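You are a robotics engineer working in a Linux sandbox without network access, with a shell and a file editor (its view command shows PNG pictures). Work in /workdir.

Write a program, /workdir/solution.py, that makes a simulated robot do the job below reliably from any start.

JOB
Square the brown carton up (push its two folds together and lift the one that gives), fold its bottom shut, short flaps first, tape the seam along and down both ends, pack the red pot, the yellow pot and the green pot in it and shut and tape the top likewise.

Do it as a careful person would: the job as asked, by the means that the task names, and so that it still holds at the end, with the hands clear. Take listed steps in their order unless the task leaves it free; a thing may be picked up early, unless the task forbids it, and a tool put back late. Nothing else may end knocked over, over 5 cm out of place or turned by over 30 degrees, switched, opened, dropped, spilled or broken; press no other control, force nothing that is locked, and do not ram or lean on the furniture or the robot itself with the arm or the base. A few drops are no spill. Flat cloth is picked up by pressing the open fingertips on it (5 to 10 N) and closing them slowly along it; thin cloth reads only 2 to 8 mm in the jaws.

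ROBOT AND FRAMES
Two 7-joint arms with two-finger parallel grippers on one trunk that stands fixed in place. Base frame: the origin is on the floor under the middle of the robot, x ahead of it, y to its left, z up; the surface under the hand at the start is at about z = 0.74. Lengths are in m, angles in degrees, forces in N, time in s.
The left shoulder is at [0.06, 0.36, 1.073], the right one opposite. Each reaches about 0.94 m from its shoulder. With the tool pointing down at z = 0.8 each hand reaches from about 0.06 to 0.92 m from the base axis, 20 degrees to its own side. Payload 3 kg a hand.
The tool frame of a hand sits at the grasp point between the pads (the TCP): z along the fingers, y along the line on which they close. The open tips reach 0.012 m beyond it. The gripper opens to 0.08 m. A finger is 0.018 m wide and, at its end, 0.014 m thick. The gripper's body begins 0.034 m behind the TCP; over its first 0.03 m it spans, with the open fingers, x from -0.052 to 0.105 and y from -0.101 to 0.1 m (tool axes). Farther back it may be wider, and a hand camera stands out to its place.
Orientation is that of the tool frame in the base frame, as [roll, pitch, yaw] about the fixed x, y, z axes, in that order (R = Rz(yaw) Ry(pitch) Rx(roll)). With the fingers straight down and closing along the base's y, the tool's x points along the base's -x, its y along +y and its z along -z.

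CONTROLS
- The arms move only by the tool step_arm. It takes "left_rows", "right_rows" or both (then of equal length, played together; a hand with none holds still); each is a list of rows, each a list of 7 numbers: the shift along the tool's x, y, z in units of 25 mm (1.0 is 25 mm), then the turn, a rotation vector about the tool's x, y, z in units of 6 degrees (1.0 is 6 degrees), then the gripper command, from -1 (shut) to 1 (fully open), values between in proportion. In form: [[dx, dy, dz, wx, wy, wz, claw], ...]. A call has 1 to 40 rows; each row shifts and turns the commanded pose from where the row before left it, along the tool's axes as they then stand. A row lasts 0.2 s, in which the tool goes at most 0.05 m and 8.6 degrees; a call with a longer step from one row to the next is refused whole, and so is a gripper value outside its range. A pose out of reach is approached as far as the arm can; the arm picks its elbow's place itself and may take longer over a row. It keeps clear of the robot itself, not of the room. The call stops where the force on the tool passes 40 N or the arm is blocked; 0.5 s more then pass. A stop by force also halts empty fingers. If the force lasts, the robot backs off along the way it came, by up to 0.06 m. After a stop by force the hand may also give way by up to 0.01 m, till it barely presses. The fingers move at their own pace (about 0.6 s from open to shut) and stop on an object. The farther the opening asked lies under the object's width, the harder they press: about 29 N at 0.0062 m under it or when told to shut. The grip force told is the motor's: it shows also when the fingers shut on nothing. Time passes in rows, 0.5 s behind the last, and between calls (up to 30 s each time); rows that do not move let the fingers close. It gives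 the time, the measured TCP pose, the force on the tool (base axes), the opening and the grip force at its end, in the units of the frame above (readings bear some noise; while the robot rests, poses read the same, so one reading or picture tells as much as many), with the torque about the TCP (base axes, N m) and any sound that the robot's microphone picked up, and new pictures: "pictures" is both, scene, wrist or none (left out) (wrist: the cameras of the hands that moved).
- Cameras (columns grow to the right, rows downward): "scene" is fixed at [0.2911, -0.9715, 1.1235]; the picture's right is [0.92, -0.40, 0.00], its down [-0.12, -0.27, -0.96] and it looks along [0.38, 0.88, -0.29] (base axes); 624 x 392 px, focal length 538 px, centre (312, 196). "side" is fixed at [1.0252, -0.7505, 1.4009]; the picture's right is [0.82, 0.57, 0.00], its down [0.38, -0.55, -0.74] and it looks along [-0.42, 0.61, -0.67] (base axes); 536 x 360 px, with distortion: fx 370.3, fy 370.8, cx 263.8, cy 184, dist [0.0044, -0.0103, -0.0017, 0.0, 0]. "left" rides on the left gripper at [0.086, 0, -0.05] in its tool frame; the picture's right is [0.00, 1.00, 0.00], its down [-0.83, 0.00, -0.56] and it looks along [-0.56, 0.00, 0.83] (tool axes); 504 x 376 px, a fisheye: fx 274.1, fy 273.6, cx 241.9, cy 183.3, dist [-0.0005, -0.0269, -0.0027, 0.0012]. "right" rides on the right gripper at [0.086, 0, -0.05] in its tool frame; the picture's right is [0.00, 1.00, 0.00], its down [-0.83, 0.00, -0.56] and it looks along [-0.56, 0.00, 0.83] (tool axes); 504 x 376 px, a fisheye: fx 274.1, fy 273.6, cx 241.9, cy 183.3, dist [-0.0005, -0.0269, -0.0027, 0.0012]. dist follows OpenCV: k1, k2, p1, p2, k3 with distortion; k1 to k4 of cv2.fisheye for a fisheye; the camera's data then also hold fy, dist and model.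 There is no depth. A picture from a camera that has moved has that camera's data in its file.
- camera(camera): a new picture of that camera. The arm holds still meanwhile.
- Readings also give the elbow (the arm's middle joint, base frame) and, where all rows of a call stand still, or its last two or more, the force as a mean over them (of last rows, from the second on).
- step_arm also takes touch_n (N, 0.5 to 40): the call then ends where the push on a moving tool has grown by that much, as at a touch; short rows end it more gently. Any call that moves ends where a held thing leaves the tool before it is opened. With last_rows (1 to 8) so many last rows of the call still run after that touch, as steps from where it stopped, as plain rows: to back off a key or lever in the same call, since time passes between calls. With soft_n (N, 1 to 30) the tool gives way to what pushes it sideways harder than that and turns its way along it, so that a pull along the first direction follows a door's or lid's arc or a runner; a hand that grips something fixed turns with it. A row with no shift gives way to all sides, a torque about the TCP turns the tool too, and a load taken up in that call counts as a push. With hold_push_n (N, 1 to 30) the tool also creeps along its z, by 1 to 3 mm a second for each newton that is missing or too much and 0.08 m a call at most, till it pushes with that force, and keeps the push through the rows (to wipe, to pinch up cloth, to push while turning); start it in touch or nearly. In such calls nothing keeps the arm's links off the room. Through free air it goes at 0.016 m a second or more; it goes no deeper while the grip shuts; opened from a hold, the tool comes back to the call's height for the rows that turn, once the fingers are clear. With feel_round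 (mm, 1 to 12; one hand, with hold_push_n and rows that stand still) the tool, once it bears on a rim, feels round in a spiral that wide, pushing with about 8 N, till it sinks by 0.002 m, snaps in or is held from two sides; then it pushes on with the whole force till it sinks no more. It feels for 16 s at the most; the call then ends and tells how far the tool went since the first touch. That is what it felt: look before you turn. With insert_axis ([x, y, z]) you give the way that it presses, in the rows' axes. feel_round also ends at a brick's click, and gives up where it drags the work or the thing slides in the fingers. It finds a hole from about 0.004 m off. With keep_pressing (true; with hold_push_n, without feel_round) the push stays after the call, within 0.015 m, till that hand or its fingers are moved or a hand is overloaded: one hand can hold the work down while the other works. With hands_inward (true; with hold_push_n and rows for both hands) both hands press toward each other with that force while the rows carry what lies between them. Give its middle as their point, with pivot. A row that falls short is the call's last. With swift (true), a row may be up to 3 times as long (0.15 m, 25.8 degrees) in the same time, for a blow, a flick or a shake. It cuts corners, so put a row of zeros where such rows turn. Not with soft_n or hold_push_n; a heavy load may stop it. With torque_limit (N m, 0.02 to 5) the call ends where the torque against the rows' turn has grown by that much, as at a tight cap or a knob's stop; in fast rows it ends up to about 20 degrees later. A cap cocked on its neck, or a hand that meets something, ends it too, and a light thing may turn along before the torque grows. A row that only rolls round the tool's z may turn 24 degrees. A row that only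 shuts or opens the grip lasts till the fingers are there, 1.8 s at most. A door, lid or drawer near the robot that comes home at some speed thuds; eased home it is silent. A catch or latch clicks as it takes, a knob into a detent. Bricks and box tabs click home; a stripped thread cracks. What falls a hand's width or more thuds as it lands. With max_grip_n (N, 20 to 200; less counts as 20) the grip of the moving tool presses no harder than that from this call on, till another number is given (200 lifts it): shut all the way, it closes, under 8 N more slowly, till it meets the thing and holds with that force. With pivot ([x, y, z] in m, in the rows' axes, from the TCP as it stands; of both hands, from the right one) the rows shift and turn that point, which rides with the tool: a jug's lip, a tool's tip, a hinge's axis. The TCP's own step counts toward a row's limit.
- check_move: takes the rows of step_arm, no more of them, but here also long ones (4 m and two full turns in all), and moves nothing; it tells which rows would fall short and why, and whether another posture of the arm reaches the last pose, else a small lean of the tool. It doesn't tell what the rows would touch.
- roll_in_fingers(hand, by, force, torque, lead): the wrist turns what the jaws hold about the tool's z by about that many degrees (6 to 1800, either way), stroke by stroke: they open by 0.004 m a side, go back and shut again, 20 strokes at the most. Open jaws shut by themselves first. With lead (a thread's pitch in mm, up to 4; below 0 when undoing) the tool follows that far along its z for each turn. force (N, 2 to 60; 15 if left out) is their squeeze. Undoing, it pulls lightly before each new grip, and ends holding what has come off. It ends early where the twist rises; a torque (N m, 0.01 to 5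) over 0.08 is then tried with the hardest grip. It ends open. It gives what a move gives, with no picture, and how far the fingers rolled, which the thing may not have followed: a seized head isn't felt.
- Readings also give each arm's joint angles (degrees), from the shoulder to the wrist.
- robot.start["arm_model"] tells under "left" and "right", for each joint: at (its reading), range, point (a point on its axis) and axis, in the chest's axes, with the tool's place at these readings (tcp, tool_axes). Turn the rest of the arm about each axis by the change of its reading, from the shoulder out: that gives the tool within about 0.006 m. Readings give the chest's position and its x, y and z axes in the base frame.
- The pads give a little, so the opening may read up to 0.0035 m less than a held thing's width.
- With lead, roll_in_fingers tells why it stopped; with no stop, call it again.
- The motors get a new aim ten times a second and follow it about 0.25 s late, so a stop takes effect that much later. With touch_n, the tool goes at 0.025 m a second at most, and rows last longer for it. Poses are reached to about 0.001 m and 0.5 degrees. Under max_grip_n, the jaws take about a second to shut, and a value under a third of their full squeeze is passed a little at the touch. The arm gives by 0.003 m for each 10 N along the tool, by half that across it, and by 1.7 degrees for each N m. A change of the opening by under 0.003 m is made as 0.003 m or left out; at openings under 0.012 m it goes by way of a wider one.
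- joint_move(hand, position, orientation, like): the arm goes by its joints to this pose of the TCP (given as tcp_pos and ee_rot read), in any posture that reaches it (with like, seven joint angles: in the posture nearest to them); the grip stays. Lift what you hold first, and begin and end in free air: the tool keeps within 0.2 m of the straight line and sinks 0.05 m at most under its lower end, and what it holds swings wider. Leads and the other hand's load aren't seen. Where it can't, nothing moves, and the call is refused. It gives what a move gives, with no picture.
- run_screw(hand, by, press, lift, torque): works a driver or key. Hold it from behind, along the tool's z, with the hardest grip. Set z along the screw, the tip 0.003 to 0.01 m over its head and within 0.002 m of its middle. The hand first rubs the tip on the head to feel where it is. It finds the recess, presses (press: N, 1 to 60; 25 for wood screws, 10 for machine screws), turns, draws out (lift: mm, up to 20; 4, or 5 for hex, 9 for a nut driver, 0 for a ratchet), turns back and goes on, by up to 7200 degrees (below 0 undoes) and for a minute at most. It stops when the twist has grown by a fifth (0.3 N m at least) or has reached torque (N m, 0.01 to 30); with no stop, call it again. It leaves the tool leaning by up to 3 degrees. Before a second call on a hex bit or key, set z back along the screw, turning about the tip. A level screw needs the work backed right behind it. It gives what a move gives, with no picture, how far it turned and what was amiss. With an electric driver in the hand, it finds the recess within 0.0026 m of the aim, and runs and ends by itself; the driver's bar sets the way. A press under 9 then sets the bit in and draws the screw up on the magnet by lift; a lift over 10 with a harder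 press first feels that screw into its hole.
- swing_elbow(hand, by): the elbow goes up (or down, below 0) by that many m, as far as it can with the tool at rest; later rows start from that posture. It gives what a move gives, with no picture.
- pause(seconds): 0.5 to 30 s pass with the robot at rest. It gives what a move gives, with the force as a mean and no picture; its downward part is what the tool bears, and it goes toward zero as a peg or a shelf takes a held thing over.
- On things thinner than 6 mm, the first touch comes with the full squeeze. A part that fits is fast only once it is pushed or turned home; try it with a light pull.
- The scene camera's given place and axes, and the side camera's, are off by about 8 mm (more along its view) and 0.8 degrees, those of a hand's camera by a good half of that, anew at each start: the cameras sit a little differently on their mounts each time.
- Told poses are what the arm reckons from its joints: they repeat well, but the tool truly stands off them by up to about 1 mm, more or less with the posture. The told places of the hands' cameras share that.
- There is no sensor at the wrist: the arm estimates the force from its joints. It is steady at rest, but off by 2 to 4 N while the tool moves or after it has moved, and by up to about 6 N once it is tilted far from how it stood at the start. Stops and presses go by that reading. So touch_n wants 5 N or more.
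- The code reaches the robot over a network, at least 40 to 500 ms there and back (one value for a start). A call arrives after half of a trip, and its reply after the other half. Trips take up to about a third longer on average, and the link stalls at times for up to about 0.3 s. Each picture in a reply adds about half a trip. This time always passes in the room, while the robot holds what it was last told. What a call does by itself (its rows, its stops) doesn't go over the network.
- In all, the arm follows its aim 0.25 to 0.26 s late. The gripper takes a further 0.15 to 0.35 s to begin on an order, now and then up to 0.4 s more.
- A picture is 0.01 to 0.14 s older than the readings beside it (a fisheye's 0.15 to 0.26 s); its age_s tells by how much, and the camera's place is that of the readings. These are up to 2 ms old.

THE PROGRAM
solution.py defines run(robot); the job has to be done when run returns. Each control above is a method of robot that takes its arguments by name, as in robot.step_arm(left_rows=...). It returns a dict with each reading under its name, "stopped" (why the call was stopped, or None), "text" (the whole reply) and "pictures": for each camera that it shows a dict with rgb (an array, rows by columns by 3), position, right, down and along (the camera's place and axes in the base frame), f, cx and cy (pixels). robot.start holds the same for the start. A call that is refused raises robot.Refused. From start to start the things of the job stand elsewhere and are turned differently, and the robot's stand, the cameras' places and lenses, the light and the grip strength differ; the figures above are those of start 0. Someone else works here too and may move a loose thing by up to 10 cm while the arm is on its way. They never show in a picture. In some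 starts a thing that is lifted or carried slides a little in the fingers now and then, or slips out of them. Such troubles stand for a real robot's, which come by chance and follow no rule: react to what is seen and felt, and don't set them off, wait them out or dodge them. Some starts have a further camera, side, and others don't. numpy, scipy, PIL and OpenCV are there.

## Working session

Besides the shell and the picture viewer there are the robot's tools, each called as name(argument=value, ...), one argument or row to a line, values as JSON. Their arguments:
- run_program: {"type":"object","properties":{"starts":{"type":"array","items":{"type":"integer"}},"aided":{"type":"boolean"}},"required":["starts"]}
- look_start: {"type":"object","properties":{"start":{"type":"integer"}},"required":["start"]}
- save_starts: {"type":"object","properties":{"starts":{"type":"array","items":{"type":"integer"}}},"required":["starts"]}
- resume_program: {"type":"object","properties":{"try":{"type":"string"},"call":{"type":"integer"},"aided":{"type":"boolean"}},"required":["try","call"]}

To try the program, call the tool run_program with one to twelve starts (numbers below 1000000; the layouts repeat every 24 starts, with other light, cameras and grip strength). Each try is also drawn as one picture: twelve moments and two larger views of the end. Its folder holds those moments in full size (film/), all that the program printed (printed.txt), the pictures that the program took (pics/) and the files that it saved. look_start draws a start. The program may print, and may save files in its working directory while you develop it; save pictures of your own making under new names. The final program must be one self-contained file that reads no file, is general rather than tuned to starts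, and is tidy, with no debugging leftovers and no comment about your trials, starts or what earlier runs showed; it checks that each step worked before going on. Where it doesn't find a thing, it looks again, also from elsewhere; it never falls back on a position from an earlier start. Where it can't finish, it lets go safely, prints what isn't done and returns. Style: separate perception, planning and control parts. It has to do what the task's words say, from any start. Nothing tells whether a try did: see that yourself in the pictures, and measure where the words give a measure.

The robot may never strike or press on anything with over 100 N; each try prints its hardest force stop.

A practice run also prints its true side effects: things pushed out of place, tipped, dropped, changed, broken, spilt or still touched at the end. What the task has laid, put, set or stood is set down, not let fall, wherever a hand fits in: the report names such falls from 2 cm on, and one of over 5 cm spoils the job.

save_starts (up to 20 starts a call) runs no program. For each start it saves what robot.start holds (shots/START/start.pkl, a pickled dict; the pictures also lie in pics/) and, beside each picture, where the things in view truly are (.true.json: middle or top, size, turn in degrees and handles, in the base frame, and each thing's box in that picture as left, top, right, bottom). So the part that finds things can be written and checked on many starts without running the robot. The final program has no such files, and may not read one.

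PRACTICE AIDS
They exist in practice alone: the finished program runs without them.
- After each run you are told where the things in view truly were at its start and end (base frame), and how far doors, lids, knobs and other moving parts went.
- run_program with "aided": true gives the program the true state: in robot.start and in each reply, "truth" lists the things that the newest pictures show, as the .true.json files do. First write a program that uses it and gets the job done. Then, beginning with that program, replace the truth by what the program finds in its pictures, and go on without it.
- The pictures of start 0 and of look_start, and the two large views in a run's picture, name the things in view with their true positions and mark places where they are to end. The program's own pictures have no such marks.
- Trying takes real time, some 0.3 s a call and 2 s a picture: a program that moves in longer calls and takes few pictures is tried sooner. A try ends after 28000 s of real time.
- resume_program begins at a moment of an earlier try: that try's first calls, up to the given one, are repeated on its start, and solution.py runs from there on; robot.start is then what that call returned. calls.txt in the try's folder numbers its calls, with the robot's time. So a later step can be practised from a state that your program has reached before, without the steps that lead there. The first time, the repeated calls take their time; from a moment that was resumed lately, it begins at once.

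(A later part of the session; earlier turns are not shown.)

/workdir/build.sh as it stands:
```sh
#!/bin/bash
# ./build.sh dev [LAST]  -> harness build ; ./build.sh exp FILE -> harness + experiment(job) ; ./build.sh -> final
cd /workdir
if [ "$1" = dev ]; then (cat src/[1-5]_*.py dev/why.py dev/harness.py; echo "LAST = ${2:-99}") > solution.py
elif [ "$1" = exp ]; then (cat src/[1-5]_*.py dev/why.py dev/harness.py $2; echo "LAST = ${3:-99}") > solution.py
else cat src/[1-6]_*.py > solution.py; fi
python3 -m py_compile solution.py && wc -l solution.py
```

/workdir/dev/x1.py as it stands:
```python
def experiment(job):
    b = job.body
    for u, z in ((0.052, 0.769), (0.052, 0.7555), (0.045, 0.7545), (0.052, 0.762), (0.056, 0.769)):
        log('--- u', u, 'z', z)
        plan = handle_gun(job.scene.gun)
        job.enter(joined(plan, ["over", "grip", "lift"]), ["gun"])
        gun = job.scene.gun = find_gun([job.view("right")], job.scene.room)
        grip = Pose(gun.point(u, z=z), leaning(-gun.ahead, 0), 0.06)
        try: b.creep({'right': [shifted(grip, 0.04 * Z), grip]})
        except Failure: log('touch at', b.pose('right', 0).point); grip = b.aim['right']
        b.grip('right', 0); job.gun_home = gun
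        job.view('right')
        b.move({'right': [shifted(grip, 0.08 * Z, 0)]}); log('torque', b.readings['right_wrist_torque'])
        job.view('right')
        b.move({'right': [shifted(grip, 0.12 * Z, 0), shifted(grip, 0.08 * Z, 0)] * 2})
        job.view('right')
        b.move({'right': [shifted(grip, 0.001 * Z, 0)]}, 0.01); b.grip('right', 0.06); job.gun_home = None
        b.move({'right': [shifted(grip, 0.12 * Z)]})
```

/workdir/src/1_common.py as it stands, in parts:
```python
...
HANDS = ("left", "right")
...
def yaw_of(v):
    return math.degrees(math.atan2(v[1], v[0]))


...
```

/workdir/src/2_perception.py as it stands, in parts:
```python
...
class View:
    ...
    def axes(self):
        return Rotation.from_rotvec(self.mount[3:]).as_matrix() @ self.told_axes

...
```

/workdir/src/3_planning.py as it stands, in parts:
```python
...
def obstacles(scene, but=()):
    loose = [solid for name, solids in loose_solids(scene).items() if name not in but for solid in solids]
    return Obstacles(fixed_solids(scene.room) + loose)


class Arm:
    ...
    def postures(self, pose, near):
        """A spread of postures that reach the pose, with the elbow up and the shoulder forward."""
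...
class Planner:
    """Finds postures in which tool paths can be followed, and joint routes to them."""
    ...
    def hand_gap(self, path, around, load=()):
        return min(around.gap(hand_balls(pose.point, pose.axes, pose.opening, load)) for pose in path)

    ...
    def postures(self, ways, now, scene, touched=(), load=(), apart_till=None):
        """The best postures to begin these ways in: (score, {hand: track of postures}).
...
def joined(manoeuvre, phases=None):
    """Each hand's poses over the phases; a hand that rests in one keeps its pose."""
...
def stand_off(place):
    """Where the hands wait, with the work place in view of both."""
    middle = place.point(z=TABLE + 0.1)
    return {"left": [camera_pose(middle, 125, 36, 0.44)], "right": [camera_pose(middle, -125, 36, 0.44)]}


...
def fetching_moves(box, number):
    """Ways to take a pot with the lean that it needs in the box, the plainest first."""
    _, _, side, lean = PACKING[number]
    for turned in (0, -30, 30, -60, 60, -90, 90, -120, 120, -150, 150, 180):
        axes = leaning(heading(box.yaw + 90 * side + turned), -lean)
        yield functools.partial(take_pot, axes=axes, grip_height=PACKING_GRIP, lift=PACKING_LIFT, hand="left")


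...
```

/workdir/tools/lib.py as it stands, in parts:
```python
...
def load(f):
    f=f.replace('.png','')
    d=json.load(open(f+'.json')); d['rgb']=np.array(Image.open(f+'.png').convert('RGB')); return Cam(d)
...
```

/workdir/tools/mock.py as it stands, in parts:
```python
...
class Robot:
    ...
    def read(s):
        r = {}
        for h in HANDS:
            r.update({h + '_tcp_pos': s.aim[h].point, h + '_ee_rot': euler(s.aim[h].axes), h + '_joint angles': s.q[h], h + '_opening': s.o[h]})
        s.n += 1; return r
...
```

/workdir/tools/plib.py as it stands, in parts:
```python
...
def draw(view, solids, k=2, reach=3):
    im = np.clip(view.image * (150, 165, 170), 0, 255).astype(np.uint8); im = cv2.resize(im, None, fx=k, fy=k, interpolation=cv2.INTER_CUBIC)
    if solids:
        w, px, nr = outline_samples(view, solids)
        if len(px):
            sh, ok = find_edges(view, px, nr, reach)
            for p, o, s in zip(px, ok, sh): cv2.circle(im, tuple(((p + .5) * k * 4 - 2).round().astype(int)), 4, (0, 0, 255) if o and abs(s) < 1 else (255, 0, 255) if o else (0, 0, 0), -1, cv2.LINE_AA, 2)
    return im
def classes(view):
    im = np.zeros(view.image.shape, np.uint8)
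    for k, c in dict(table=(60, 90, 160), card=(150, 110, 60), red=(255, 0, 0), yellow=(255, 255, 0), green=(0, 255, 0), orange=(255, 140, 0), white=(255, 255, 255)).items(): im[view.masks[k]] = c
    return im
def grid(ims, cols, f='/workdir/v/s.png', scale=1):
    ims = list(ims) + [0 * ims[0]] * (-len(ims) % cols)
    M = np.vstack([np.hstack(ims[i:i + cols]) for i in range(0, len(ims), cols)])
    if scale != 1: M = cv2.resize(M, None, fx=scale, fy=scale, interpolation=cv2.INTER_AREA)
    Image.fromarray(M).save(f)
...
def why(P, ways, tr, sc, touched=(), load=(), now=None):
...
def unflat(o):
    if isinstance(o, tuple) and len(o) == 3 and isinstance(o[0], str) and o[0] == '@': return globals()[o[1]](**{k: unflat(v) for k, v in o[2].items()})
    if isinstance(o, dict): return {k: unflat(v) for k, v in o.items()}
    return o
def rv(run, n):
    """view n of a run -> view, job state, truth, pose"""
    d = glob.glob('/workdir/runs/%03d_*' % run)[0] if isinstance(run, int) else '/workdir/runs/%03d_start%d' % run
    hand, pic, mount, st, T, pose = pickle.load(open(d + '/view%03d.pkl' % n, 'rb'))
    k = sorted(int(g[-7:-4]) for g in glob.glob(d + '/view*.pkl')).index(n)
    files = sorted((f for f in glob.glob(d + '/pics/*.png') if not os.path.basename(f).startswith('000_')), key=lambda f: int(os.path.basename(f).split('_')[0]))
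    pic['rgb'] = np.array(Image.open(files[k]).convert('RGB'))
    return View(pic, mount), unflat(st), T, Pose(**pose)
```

```bash
cd /workdir && cut -c1-200 runs/058*/log.txt | sed 's/INHAND red ta/IH/g'
```

```text
--- u 0.052 z 0.769
 #219 cam r ov0.97    find_gun T(0.5368 -0.6043 -1.5) | [[0.535, -0.603, 0.769]] -1.0
 #220 326s  r lag[0.0 0.5 0.1] F[1 1 -3] o59.6   
 #221 328s  r lag[0.0 0.3 0.0] F[1 1 -2] o22.1   
 IH [-40.  18.  -0.] tilt 0 #222 cam r #223 330s  r lag[-0.3 0.6 0.5] F[-0 0 -4] o22.1 roller[-0.3  0.5  2. ]  
torque [-0.17, 0.33, -0.17]
 IH [-39.  18.  11.] tilt 15 #224 cam r #225 332s  r lag[-0.2 0.2 0.4] F[-0 -1 -5] o22.1 roller[-0.2  0.1  0.1]  
 IH [-38.  18.  13.] tilt 18 #226 cam r #227 334s  r lag[-0.4 0.5 0.4] F[0 1 -2] o22.1 roller[-0.3  0.7  1.4]  
 #228 336s  r lag[-0.2 0.5 0.4] F[0 1 -1] o60.1 roller[-0.1  0.7  1.1]  
 #229 338s  r lag[0.1 0.5 -0.1] F[-1 2 -0] o60.1   
--- u 0.052 z 0.7555
 #232 cam r ov0.97    find_gun T(0.5379 -0.6053 -1.5) | [[0.536, -0.604, 0.769]] -1.0
 #233 346s  r lag[-0.2 0.3 -1.1] F[0 -0 3] o60.1   
 #234 348s  r lag[-0.4 0.7 -1.5] F[2 -0 2] o22.1   
 IH [-40.  18. -12.] tilt 0 #235 cam r #236 350s  r lag[1.1 0.2 -0.3] F[-1 0 -7] o22.1 roller[1.1 0.2 0.6]  
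torque [-0.22, 0.14, -0.01]
 IH [-42.  18.  -3.] tilt 12 #237 cam r #238 352s  r lag[0.8 0.4 -0.6] F[-0 2 -4] o22.1 roller[ 0.8  0.1 -0.3]  
 IH [-42.  18.  -4.] tilt 11 #239 cam r #240 355s  r lag[0.0 0.3 -0.7] F[0 2 -0] o22.1 roller[ 0.   0.3 -2.3]  
 #241 357s  r lag[-0.2 0.4 -0.2] F[-0 0 2] o59.8 roller[-0.2  0.4  0.2]  
 #242 358s  r lag[0.3 0.4 -0.6] F[1 2 -0] o60.1   
--- u 0.045 z 0.7545
 #245 cam r ov0.97    find_gun T(0.5391 -0.6062 -1.4) | [[0.537, -0.605, 0.769]] -1.0
 #246 367s  r lag[0.3 0.1 -0.3] F[0 -1 -2] o60.1   
 #247 369s  r lag[0.3 0.1 -0.2] F[-0 -0 -1] o22.1   
 IH [-47.  19. -14.] tilt 0 #248 cam r #249 370s  r lag[0.2 0.5 -0.3] F[-1 0 -5] o21.8 roller[0.3 0.9 1.2]  
torque [-0.13, 0.21, 0.01]
 IH [-48.  18. -14.] tilt 1 #250 cam r #251 373s  r lag[0.7 0.5 -0.3] F[-0 1 -5] o21.8 roller[ 0.8  0.9 -0.7]  
 IH [-47.  18. -14.] tilt 1 #252 cam r #253 375s  r lag[0.3 0.0 0.1] F[1 -2 -5] o21.8 roller[ 0.4  0.4 -0.6]  
 #254 377s  r lag[-0.0 0.0 0.1] F[-0 -0 -1] o59.8 roller[ 0.1  0.4 -0.6]  
 #255 379s  r lag[0.6 -0.1 0.1] F[-1 1 -1] o59.8   
--- u 0.052 z 0.762
 #258 cam r ov0.97    find_gun T(0.5399 -0.6065 -1.5) | [[0.538, -0.605, 0.769]] -1.0
 #259 387s  r lag[-0.3 -0.5 -0.1] F[-2 -1 -1] o59.8   
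 #260 389s  r lag[-0.2 -0.6 0.0] F[-0 -1 -2] o22.1   
 IH [-39.  18.  -7.] tilt 0 #261 cam r #262 390s  r lag[0.1 -0.1 0.1] F[0 1 -5] o22.1 roller[ 0.1 -0.1  1.3]  
torque [-0.13, 0.42, 0.07]
 IH [-40.  18.   4.] tilt 15 #263 cam r #264 393s  r lag[0.4 -0.0 0.3] F[-0 1 -4] o22.1 roller[ 0.3 -0.3  0.9]  
 IH [-40.  18.   4.] tilt 14 #265 cam r #266 396s  r lag[-0.0 -0.1 -0.1] F[-0 0 -2] o22.1 roller[-0.1 -0.4 -2.3]  
 #267 397s  r lag[-0.1 -0.1 -0.1] F[-1 1 -1] o60.1 roller[-0.2 -0.4 -0. ]  
 #268 399s  r lag[-0.1 -0.9 0.3] F[-1 0 1] o60.1   
--- u 0.056 z 0.769
 #271 cam r ov0.97    find_gun T(0.5403 -0.6071 -1.4) | [[0.539, -0.606, 0.769]] -1.0
 #272 407s  r lag[0.4 0.3 0.2] F[-2 0 -0] o60.1   
 #273 409s  r lag[0.4 0.2 0.2] F[-1 1 0] o22.1   
 IH [-36.  19.  -0.] tilt 0 #274 cam r #275 410s  r lag[-0.1 0.6 0.4] F[-1 0 -4] o22.1 roller[-0.   0.7  2. ]  
torque [-0.3, 0.19, 0.03]
 IH [-36.  18.   0.] tilt 1 #276 cam r #277 413s  r lag[0.4 0.5 0.2] F[0 -1 -6] o22.1 roller[ 0.5  0.6 -0.4]  
 IH [-36.  18.  -0.] tilt 0 #278 cam r #279 416s  r lag[0.3 0.6 0.2] F[-1 -0 -4] o22.1 roller[ 0.4  0.7 -0.4]  
 #280 418s  r lag[-0.1 0.3 0.4] F[-0 -1 -0] o60.1 roller[-0.   0.4 -0.6]  
 #281 419s  r lag[0.4 0.6 0.5] F[-2 -0 0] o60.1   
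```

```bash
cd /workdir && cat > /tmp/a.py <<'EOF'
exec(open('/workdir/tools/plib.py').read())
ims=[]
vs=[rv(58,n)[0] for n in (235,237,248,250,252,261,274,276)]
ims+=[draw(v,None,1) for v in vs]
grid(ims,4,scale=0.6)
for v in vs: print([int(v.masks['red'][r].sum()) for r in (20,60,100,140,180,220,260)], v.mount*1000)
EOF
python3 /tmp/a.py
```

```text
[41, 40, 39, 36, 34, 0, 91] [ 0.6394 -3.0646  7.1703 -7.2902 -3.2316  3.413 ]
[308, 299, 289, 272, 245, 218, 193] [ 0.6394 -3.0646  7.1703 -7.2902 -3.2316  3.413 ]
[40, 40, 38, 35, 33, 0, 91] [ 0.6394 -3.0646  7.1703 -7.2902 -3.2316  3.413 ]
[327, 319, 308, 300, 284, 254, 215] [ 0.6394 -3.0646  7.1703 -7.2902 -3.2316  3.413 ]
[326, 319, 310, 302, 288, 259, 221] [ 0.6394 -3.0646  7.1703 -7.2902 -3.2316  3.413 ]
[42, 40, 39, 36, 33, 0, 91] [ 0.6394 -3.0646  7.1703 -7.2902 -3.2316  3.413 ]
[40, 40, 38, 35, 32, 0, 91] [ 0.6394 -3.0646  7.1703 -7.2902 -3.2316  3.413 ]
[188, 185, 178, 167, 154, 137, 119] [ 0.6394 -3.0646  7.1703 -7.2902 -3.2316  3.413 ]
```

View /workdir/v/s.png

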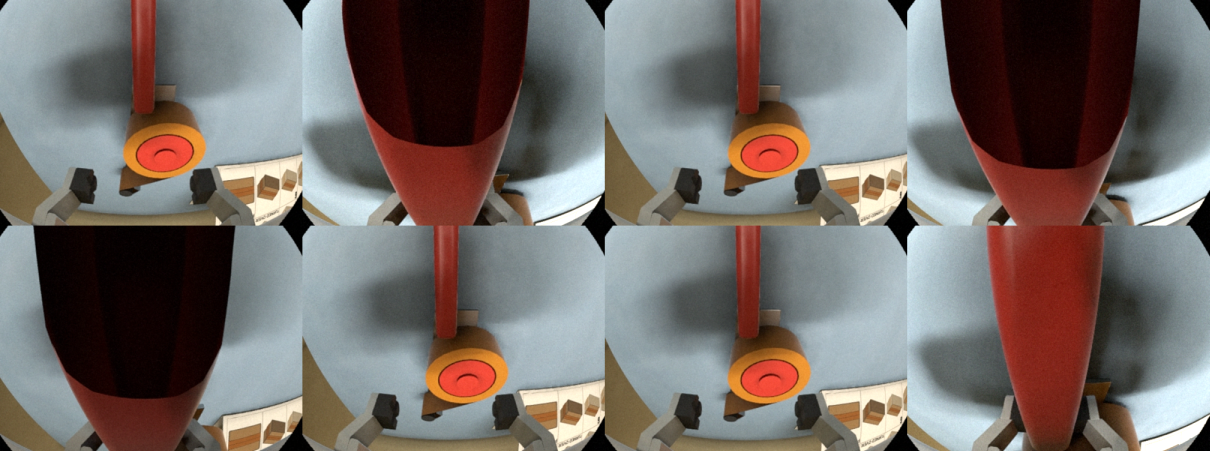

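```bash
cd /workdir && sed -i "s/np.array(Image.open(files\[k\]).convert('RGB'))/np.array(Image.open(files[k - len(glob.glob(d + '\/view*.pkl'))]).convert('RGB'))/" tools/plib.py && sed -i "s/for u, z in .*/for u, z in ((0.045, 0.753), (0.045, 0.757), (0.045, 0.760), (0.048, 0.753), (0.040, 0.753), (0.060, 0.769), (0.064, 0.769)):/; s/log('torque', b.readings\['right_wrist_torque'\])/log('G', b.readings['right_finger_force'])/" dev/x1.py && ./build.sh exp dev/x1.py
```

```text
1942 solution.py
```

resume_program(
  try="056_start27",
  call=216,
  aided=true,
)

```text
start 27: the program ran to its end; ended at 462 s after 91 calls; force stops 0; side effects: none; picture: runs/059_start27/film.png
truly, at the start (base frame, m): brown carton middle [0.595, -0.156, 0.742], turned -111.0 degrees; red pot middle [0.57, 0.049, 0.76], turned -54.0 degrees; brown carton inside top [0.553, -0.14, 0.818], turned -111.0 degrees; yellow pot middle [0.621, 0.172, 0.76], turned -141.0 degrees; green pot middle [0.475, 0.218, 0.76], turned -13.0 degrees; brown carton back bottom flap middle [0.458, -0.263, 0.751], turned to 0.0 degrees (shut 90.0, open 0.0); brown carton front bottom flap middle [0.512, -0.124, 0.742], turned to 0.0 degrees (shut 90.0, open 0.0); brown carton back wall middle [0.54, -0.296, 0.751], turned to 178.0 degrees (shut 90.0, open 0.0); brown carton right bottom flap middle [0.448, -0.297, 0.744], turned to -0.0 degrees (shut 90.0, open 0.0); brown carton left bottom flap middle [0.529, -0.092, 0.748], turned to 0.0 degrees (shut 90.0, open 0.0); brown carton right wall middle [0.527, -0.328, 0.744], turned to 2.0 degrees (shut 90.0, open 0.0); brown carton left wall middle [0.608, -0.123, 0.748], turned to 2.0 degrees (shut 90.0, open 0.0); brown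 carton back top flap middle [0.623, -0.328, 0.751], turned to 0.0 degrees (shut 90.0, open 0.0); brown carton front top flap middle [0.678, -0.188, 0.742], turned to 0.0 degrees (shut 90.0, open 0.0); brown carton right top flap middle [0.607, -0.359, 0.744], turned to -0.0 degrees (shut 90.0, open 0.0); brown carton left top flap middle [0.687, -0.154, 0.748], turned to 0.0 degrees (shut 90.0, open 0.0)
truly, at the end (base frame, m): brown carton middle [0.613, 0.011, 0.866], turned 157.0 degrees; red pot middle [0.739, 0.14, 0.76], turned -54.0 degrees; yellow pot middle [0.56, 0.215, 0.76], turned -141.0 degrees; green pot middle [0.47, 0.246, 0.76], turned -13.0 degrees; red tape gun middle [0.634, -0.59, 0.769], turned -1.0 degrees; brown carton front bottom flap middle [0.603, -0.013, 0.945], turned to 42.8 degrees (shut 90.0, open 0.0); brown carton right bottom flap middle [0.513, -0.03, 0.915], turned to 87.5 degrees (shut 90.0, open 0.0); brown carton back bottom flap middle [0.559, -0.105, 0.945], turned to 43.2 degrees (shut 90.0, open 0.0); brown carton right wall middle [0.478, -0.015, 0.866], turned to 88.8 degrees (shut 90.0, open 0.0); brown carton left bottom flap middle [0.649, -0.088, 0.915], turned to 87.5 degrees (shut 90.0, open 0.0); brown carton back wall middle [0.549, -0.129, 0.866], turned to 91.2 degrees (shut 90.0, open 0.0); brown carton right top flap middle [0.479, -0.014, 0.782], turned to -0.0 degrees (shut 90.0, open 0.0); brown carton left wall middle [0.684, -0.104, 0.866], turned to 88.8 degrees (shut 90.0, open 0.0); brown carton front top flap middle [0.613, 0.01, 0.778], turned to 0.6 degrees (shut 90.0, open 0.0); brown carton back top flap middle [0.549, -0.128, 0.778], turned to 1.5 degrees (shut 90.0, open 0.0); leaflet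 middle [0.89, -0.266, 0.873], turned -97.0 degrees
truly, parts that move: brown carton back bottom flap turns from 90 (shut) to 0 (open) degrees: 0 at the start, 0 to 43.2 on the way, 43.2 at the end; brown carton front bottom flap turns from 90 (shut) to 0 (open) degrees: 0 at the start, 0 to 42.8 on the way, 42.8 at the end; brown carton back wall turns from 90 (shut) to 0 (open) degrees: 178 at the start, 91.2 to 178 on the way, 91.2 at the end; brown carton right bottom flap turns from 90 (shut) to 0 (open) degrees: -0 at the start, -0 to 87.5 on the way, 87.5 at the end; brown carton left bottom flap turns from 90 (shut) to 0 (open) degrees: 0 at the start, 0 to 87.5 on the way, 87.5 at the end; brown carton right wall turns from 90 (shut) to 0 (open) degrees: 2 at the start, 2 to 88.8 on the way, 88.8 at the end; brown carton left wall turns from 90 (shut) to 0 (open) degrees: 2 at the start, 2 to 88.8 on the way, 88.8 at the end; brown carton back top flap turns from 90 (shut) to 0 (open) degrees: 0 at the start, 0 to 1.5 on the way, 1.5 at the end
```

```bash
cd /workdir && sed 's/INHAND red ta/IH/g' runs/059*/log.txt | grep -E "^---|IH|G |touch" | cut -c1-110
```

```text
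--- u 0.045 z 0.753
touch at [ 0.5829 -0.6055  0.7568]
 IH [-46.  18. -12.] tilt 0 #222 cam r #223 330s  r lag[0.4 -0.2 0.6] F[-0 -0 -6] o22.1 roller[0.5 0.1 2.1]  
G 22.0
 IH [-48.  18.  -3.] tilt 12 #224 cam r #225 332s  r lag[0.4 -0.2 0.2] F[-0 0 -5] o22.1 roller[ 0.5  0.1 -0.2]
 IH [-47.  18.  -3.] tilt 11 #226 cam r #227 335s  r lag[0.0 -0.2 0.7] F[-0 -0 -1] o22.1 roller[ 0.1  0.4 -0.3
--- u 0.045 z 0.757
 IH [-48.  19. -12.] tilt 0 #235 cam r #236 350s  r lag[0.6 0.1 0.2] F[-2 1 -6] o21.8 roller[0.7 0.4 1.4]  
G 22.2
 IH [-47.  18. -11.] tilt 2 #237 cam r #238 353s  r lag[0.8 -0.2 0.2] F[-1 0 -5] o22.1 roller[0.9 0.1 0.2]  
 IH [-48.  19.  -7.] tilt 6 #239 cam r #240 355s  r lag[0.9 0.1 0.0] F[-3 0 -1] o22.1 roller[ 1.   0.4 -2. ]  
--- u 0.045 z 0.76
 IH [-47.  19.  -9.] tilt 0 #248 cam r #249 371s  r lag[0.2 -1.0 0.0] F[1 1 -5] o22.1 roller[ 0.2 -1.   0.5]  
G 21.7
 IH [-47.  18.  -8.] tilt 1 #250 cam r #251 373s  r lag[0.6 -0.6 0.0] F[0 0 -5] o22.1 roller[ 0.6 -0.6  0.5]  
 IH [-47.  19.  -8.] tilt 1 #252 cam r #253 376s  r lag[-0.1 -0.1 0.3] F[0 1 -4] o22.1 roller[-0.1 -0.1  0.8] 
--- u 0.048 z 0.753
 IH [-46.  19. -12.] tilt 0 #261 cam r #262 392s  r lag[0.5 -0.5 -0.1] F[-1 1 -4] o22.1 roller[0.6 0.1 1.2]  
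G 22.2
 IH [-48.  18.  -3.] tilt 12 #263 cam r #264 394s  r lag[0.5 -0.1 0.4] F[1 1 -5] o22.1 roller[0.6 0.2 0.7]  
 IH [-48.  18.  -3.] tilt 11 #265 cam r #266 397s  r lag[-0.2 -0.1 -2.9] F[-4 2 6] o22.1 roller[-0.1  0.2 -5.4
--- u 0.04 z 0.753
 IH [-52.  19. -16.] tilt 0 #274 cam r #275 413s  r lag[-0.0 -0.5 0.3] F[-1 -0 -5] o21.8 roller[ 0.1 -0.1  1.6
G 22.3
 IH [-53.  18. -15.] tilt 2 #276 cam r #277 415s  r lag[-0.4 -0.1 0.7] F[-1 0 -3] o21.8 roller[-0.3  0.3  0.4]
 IH [-52.  18. -15.] tilt 2 #278 cam r #279 418s  r lag[-0.6 -0.1 -0.8] F[-1 0 -2] o21.8 roller[-0.5  0.6 -3.8
--- u 0.06 z 0.769
 IH [-32.  18.   0.] tilt 0 #287 cam r #288 433s  r lag[-0.4 -0.2 -0.2] F[-0 0 -6] o22.1 roller[-0.4 -0.2  0.4
G 22.1
 IH [-32.  18.   0.] tilt 0 #289 cam r #290 435s  r lag[-0.1 -0.3 0.6] F[0 0 -7] o22.1 roller[-0.1 -0.3  1.1] 
 IH [-31.  18.   0.] tilt 1 #291 cam r #292 438s  r lag[0.7 -0.8 0.2] F[-1 1 -5] o22.1 roller[ 0.7 -0.8 -0.2] 
--- u 0.064 z 0.769
 IH [-28.  19.  -0.] tilt 0 #300 cam r #301 453s  r lag[0.3 -0.3 0.2] F[0 0 -6] o22.1 roller[ 0.3 -0.3  1. ]  
G 22.0
 IH [-28.  18.  -0.] tilt 1 #302 cam r #303 456s  r lag[0.3 0.1 0.5] F[-1 -1 -5] o22.1 roller[0.3 0.1 1.1]  
 IH [-28.  18.  -1.] tilt 1 #304 cam r #305 458s  r lag[0.6 -0.1 0.0] F[0 1 -4] o22.1 roller[ 0.6 -0.1  0.3]  
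```

```bash
cd /workdir
cat > /tmp/a.py <<'EOF'
exec(open('/workdir/tools/plib.py').read())
k,n,clock,pos,st,start=pickle.load(open('/workdir/runs/056_start33/state10.pkl','rb')); st=unflat(st); sc=st['scene']; print(sc)
P=Planner(start)
now={}
for h in HANDS:
    A=P.arms[h]; p=stand_off(st['place'])[h][0]; now[h]=A.postures(p,A.zero)[0]
around=obstacles(sc,but=['red','table'])
for make in fetching_moves(sc.carton,0):
    ways=joined(make(sc.pots['red'])); g=P.hand_gap(ways['left'],around)
    s,tr=P.postures(ways,now,sc,['red'])
    print('%.0f gap %.3f score %.2f'%(yaw_of(ways['left'][0].axes[:,0]),g,s), why(P,ways,tr,sc,['red'],(),now) if tr else '')
print(P.arms['left'].low,P.arms['left'].high,P.arms['right'].low,P.arms['right'].high)
EOF
python3 /tmp/a.py
```

```text
Scene(room=Room(edge=np.float64(0.48000000000000026), left=np.float64(0.37999999999996636), right=np.float64(-0.9450000000000054), leaflet=Thing(x=np.float64(0.9548069262923589), y=np.float64(-0.2821267260200128), yaw=np.float64(0.2469329976762437))), carton=Box(x=np.float64(0.6178264007601113), y=np.float64(-0.05534250236661369), yaw=np.float64(-21.83138972216766), skew=np.float64(90.10365766394386), closed_below=True, long_flaps=(np.float64(-50.862321900632324), np.float64(-50.03018275989543)), short_flaps=(np.float64(0.08307398045831375), np.float64(-0.09043642440332646))), gun=Thing(x=np.float64(0.6007558482846047), y=np.float64(-0.6396724057804866), yaw=np.float64(9.782814733561334)), pots={'yellow': Thing(x=np.float64(0.6007229516559568), y=np.float64(0.2035259721120156), yaw=0.0), 'red': Thing(x=np.float64(0.8838255960118531), y=np.float64(0.09883905186348663), yaw=0.0), 'green': Thing(x=np.float64(0.7787084329463212), y=np.float64(0.14458818325158262), yaw=0.0)})
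68 gap 0.025 score -inf 
38 gap 0.014 score -inf 
98 gap 0.023 score -inf 
8 gap 0.025 score -0.61 [l link7-carton -0.023@3, l link2-fixed -0.024@0 /9]
128 gap 0.052 score -inf 
-22 gap 0.018 score -0.35 [l j7 m3@1, l link7-carton -0.014@3 /9]
158 gap 0.082 score -inf 
-52 gap 0.028 score -0.03 [l j7 m1@8, l mob0.026@3, l link2-fixed 0.016@3 /9]
-172 gap 0.061 score -inf 
-82 gap 0.022 score -inf 
-142 gap 0.041 score -inf 
-112 gap 0.024 score -inf 
[-164.  -99. -164.    6. -164.  -33. -209.] [164.  99. 164. 174. 164. 179. 119.] [-164.  -99. -164.    6. -164.  -33. -209.] [164.  99. 164. 174. 164. 179. 119.]
```

```bash
cd /workdir && cat > /tmp/a.py <<'EOF'
exec(open('/workdir/tools/plib.py').read())
ims=[]
vs=[rv((56,33),n)[0] for n in (277,278)]+[rv((56,25),n)[0] for n in (244,245)]
c=lambda im: im[60:300,110:400]
grid([c(draw(v,None,1)) for v in vs]+[c(classes(v)) for v in vs],4,scale=1.3)
EOF
python3 /tmp/a.py
```

```text
(no output)
```

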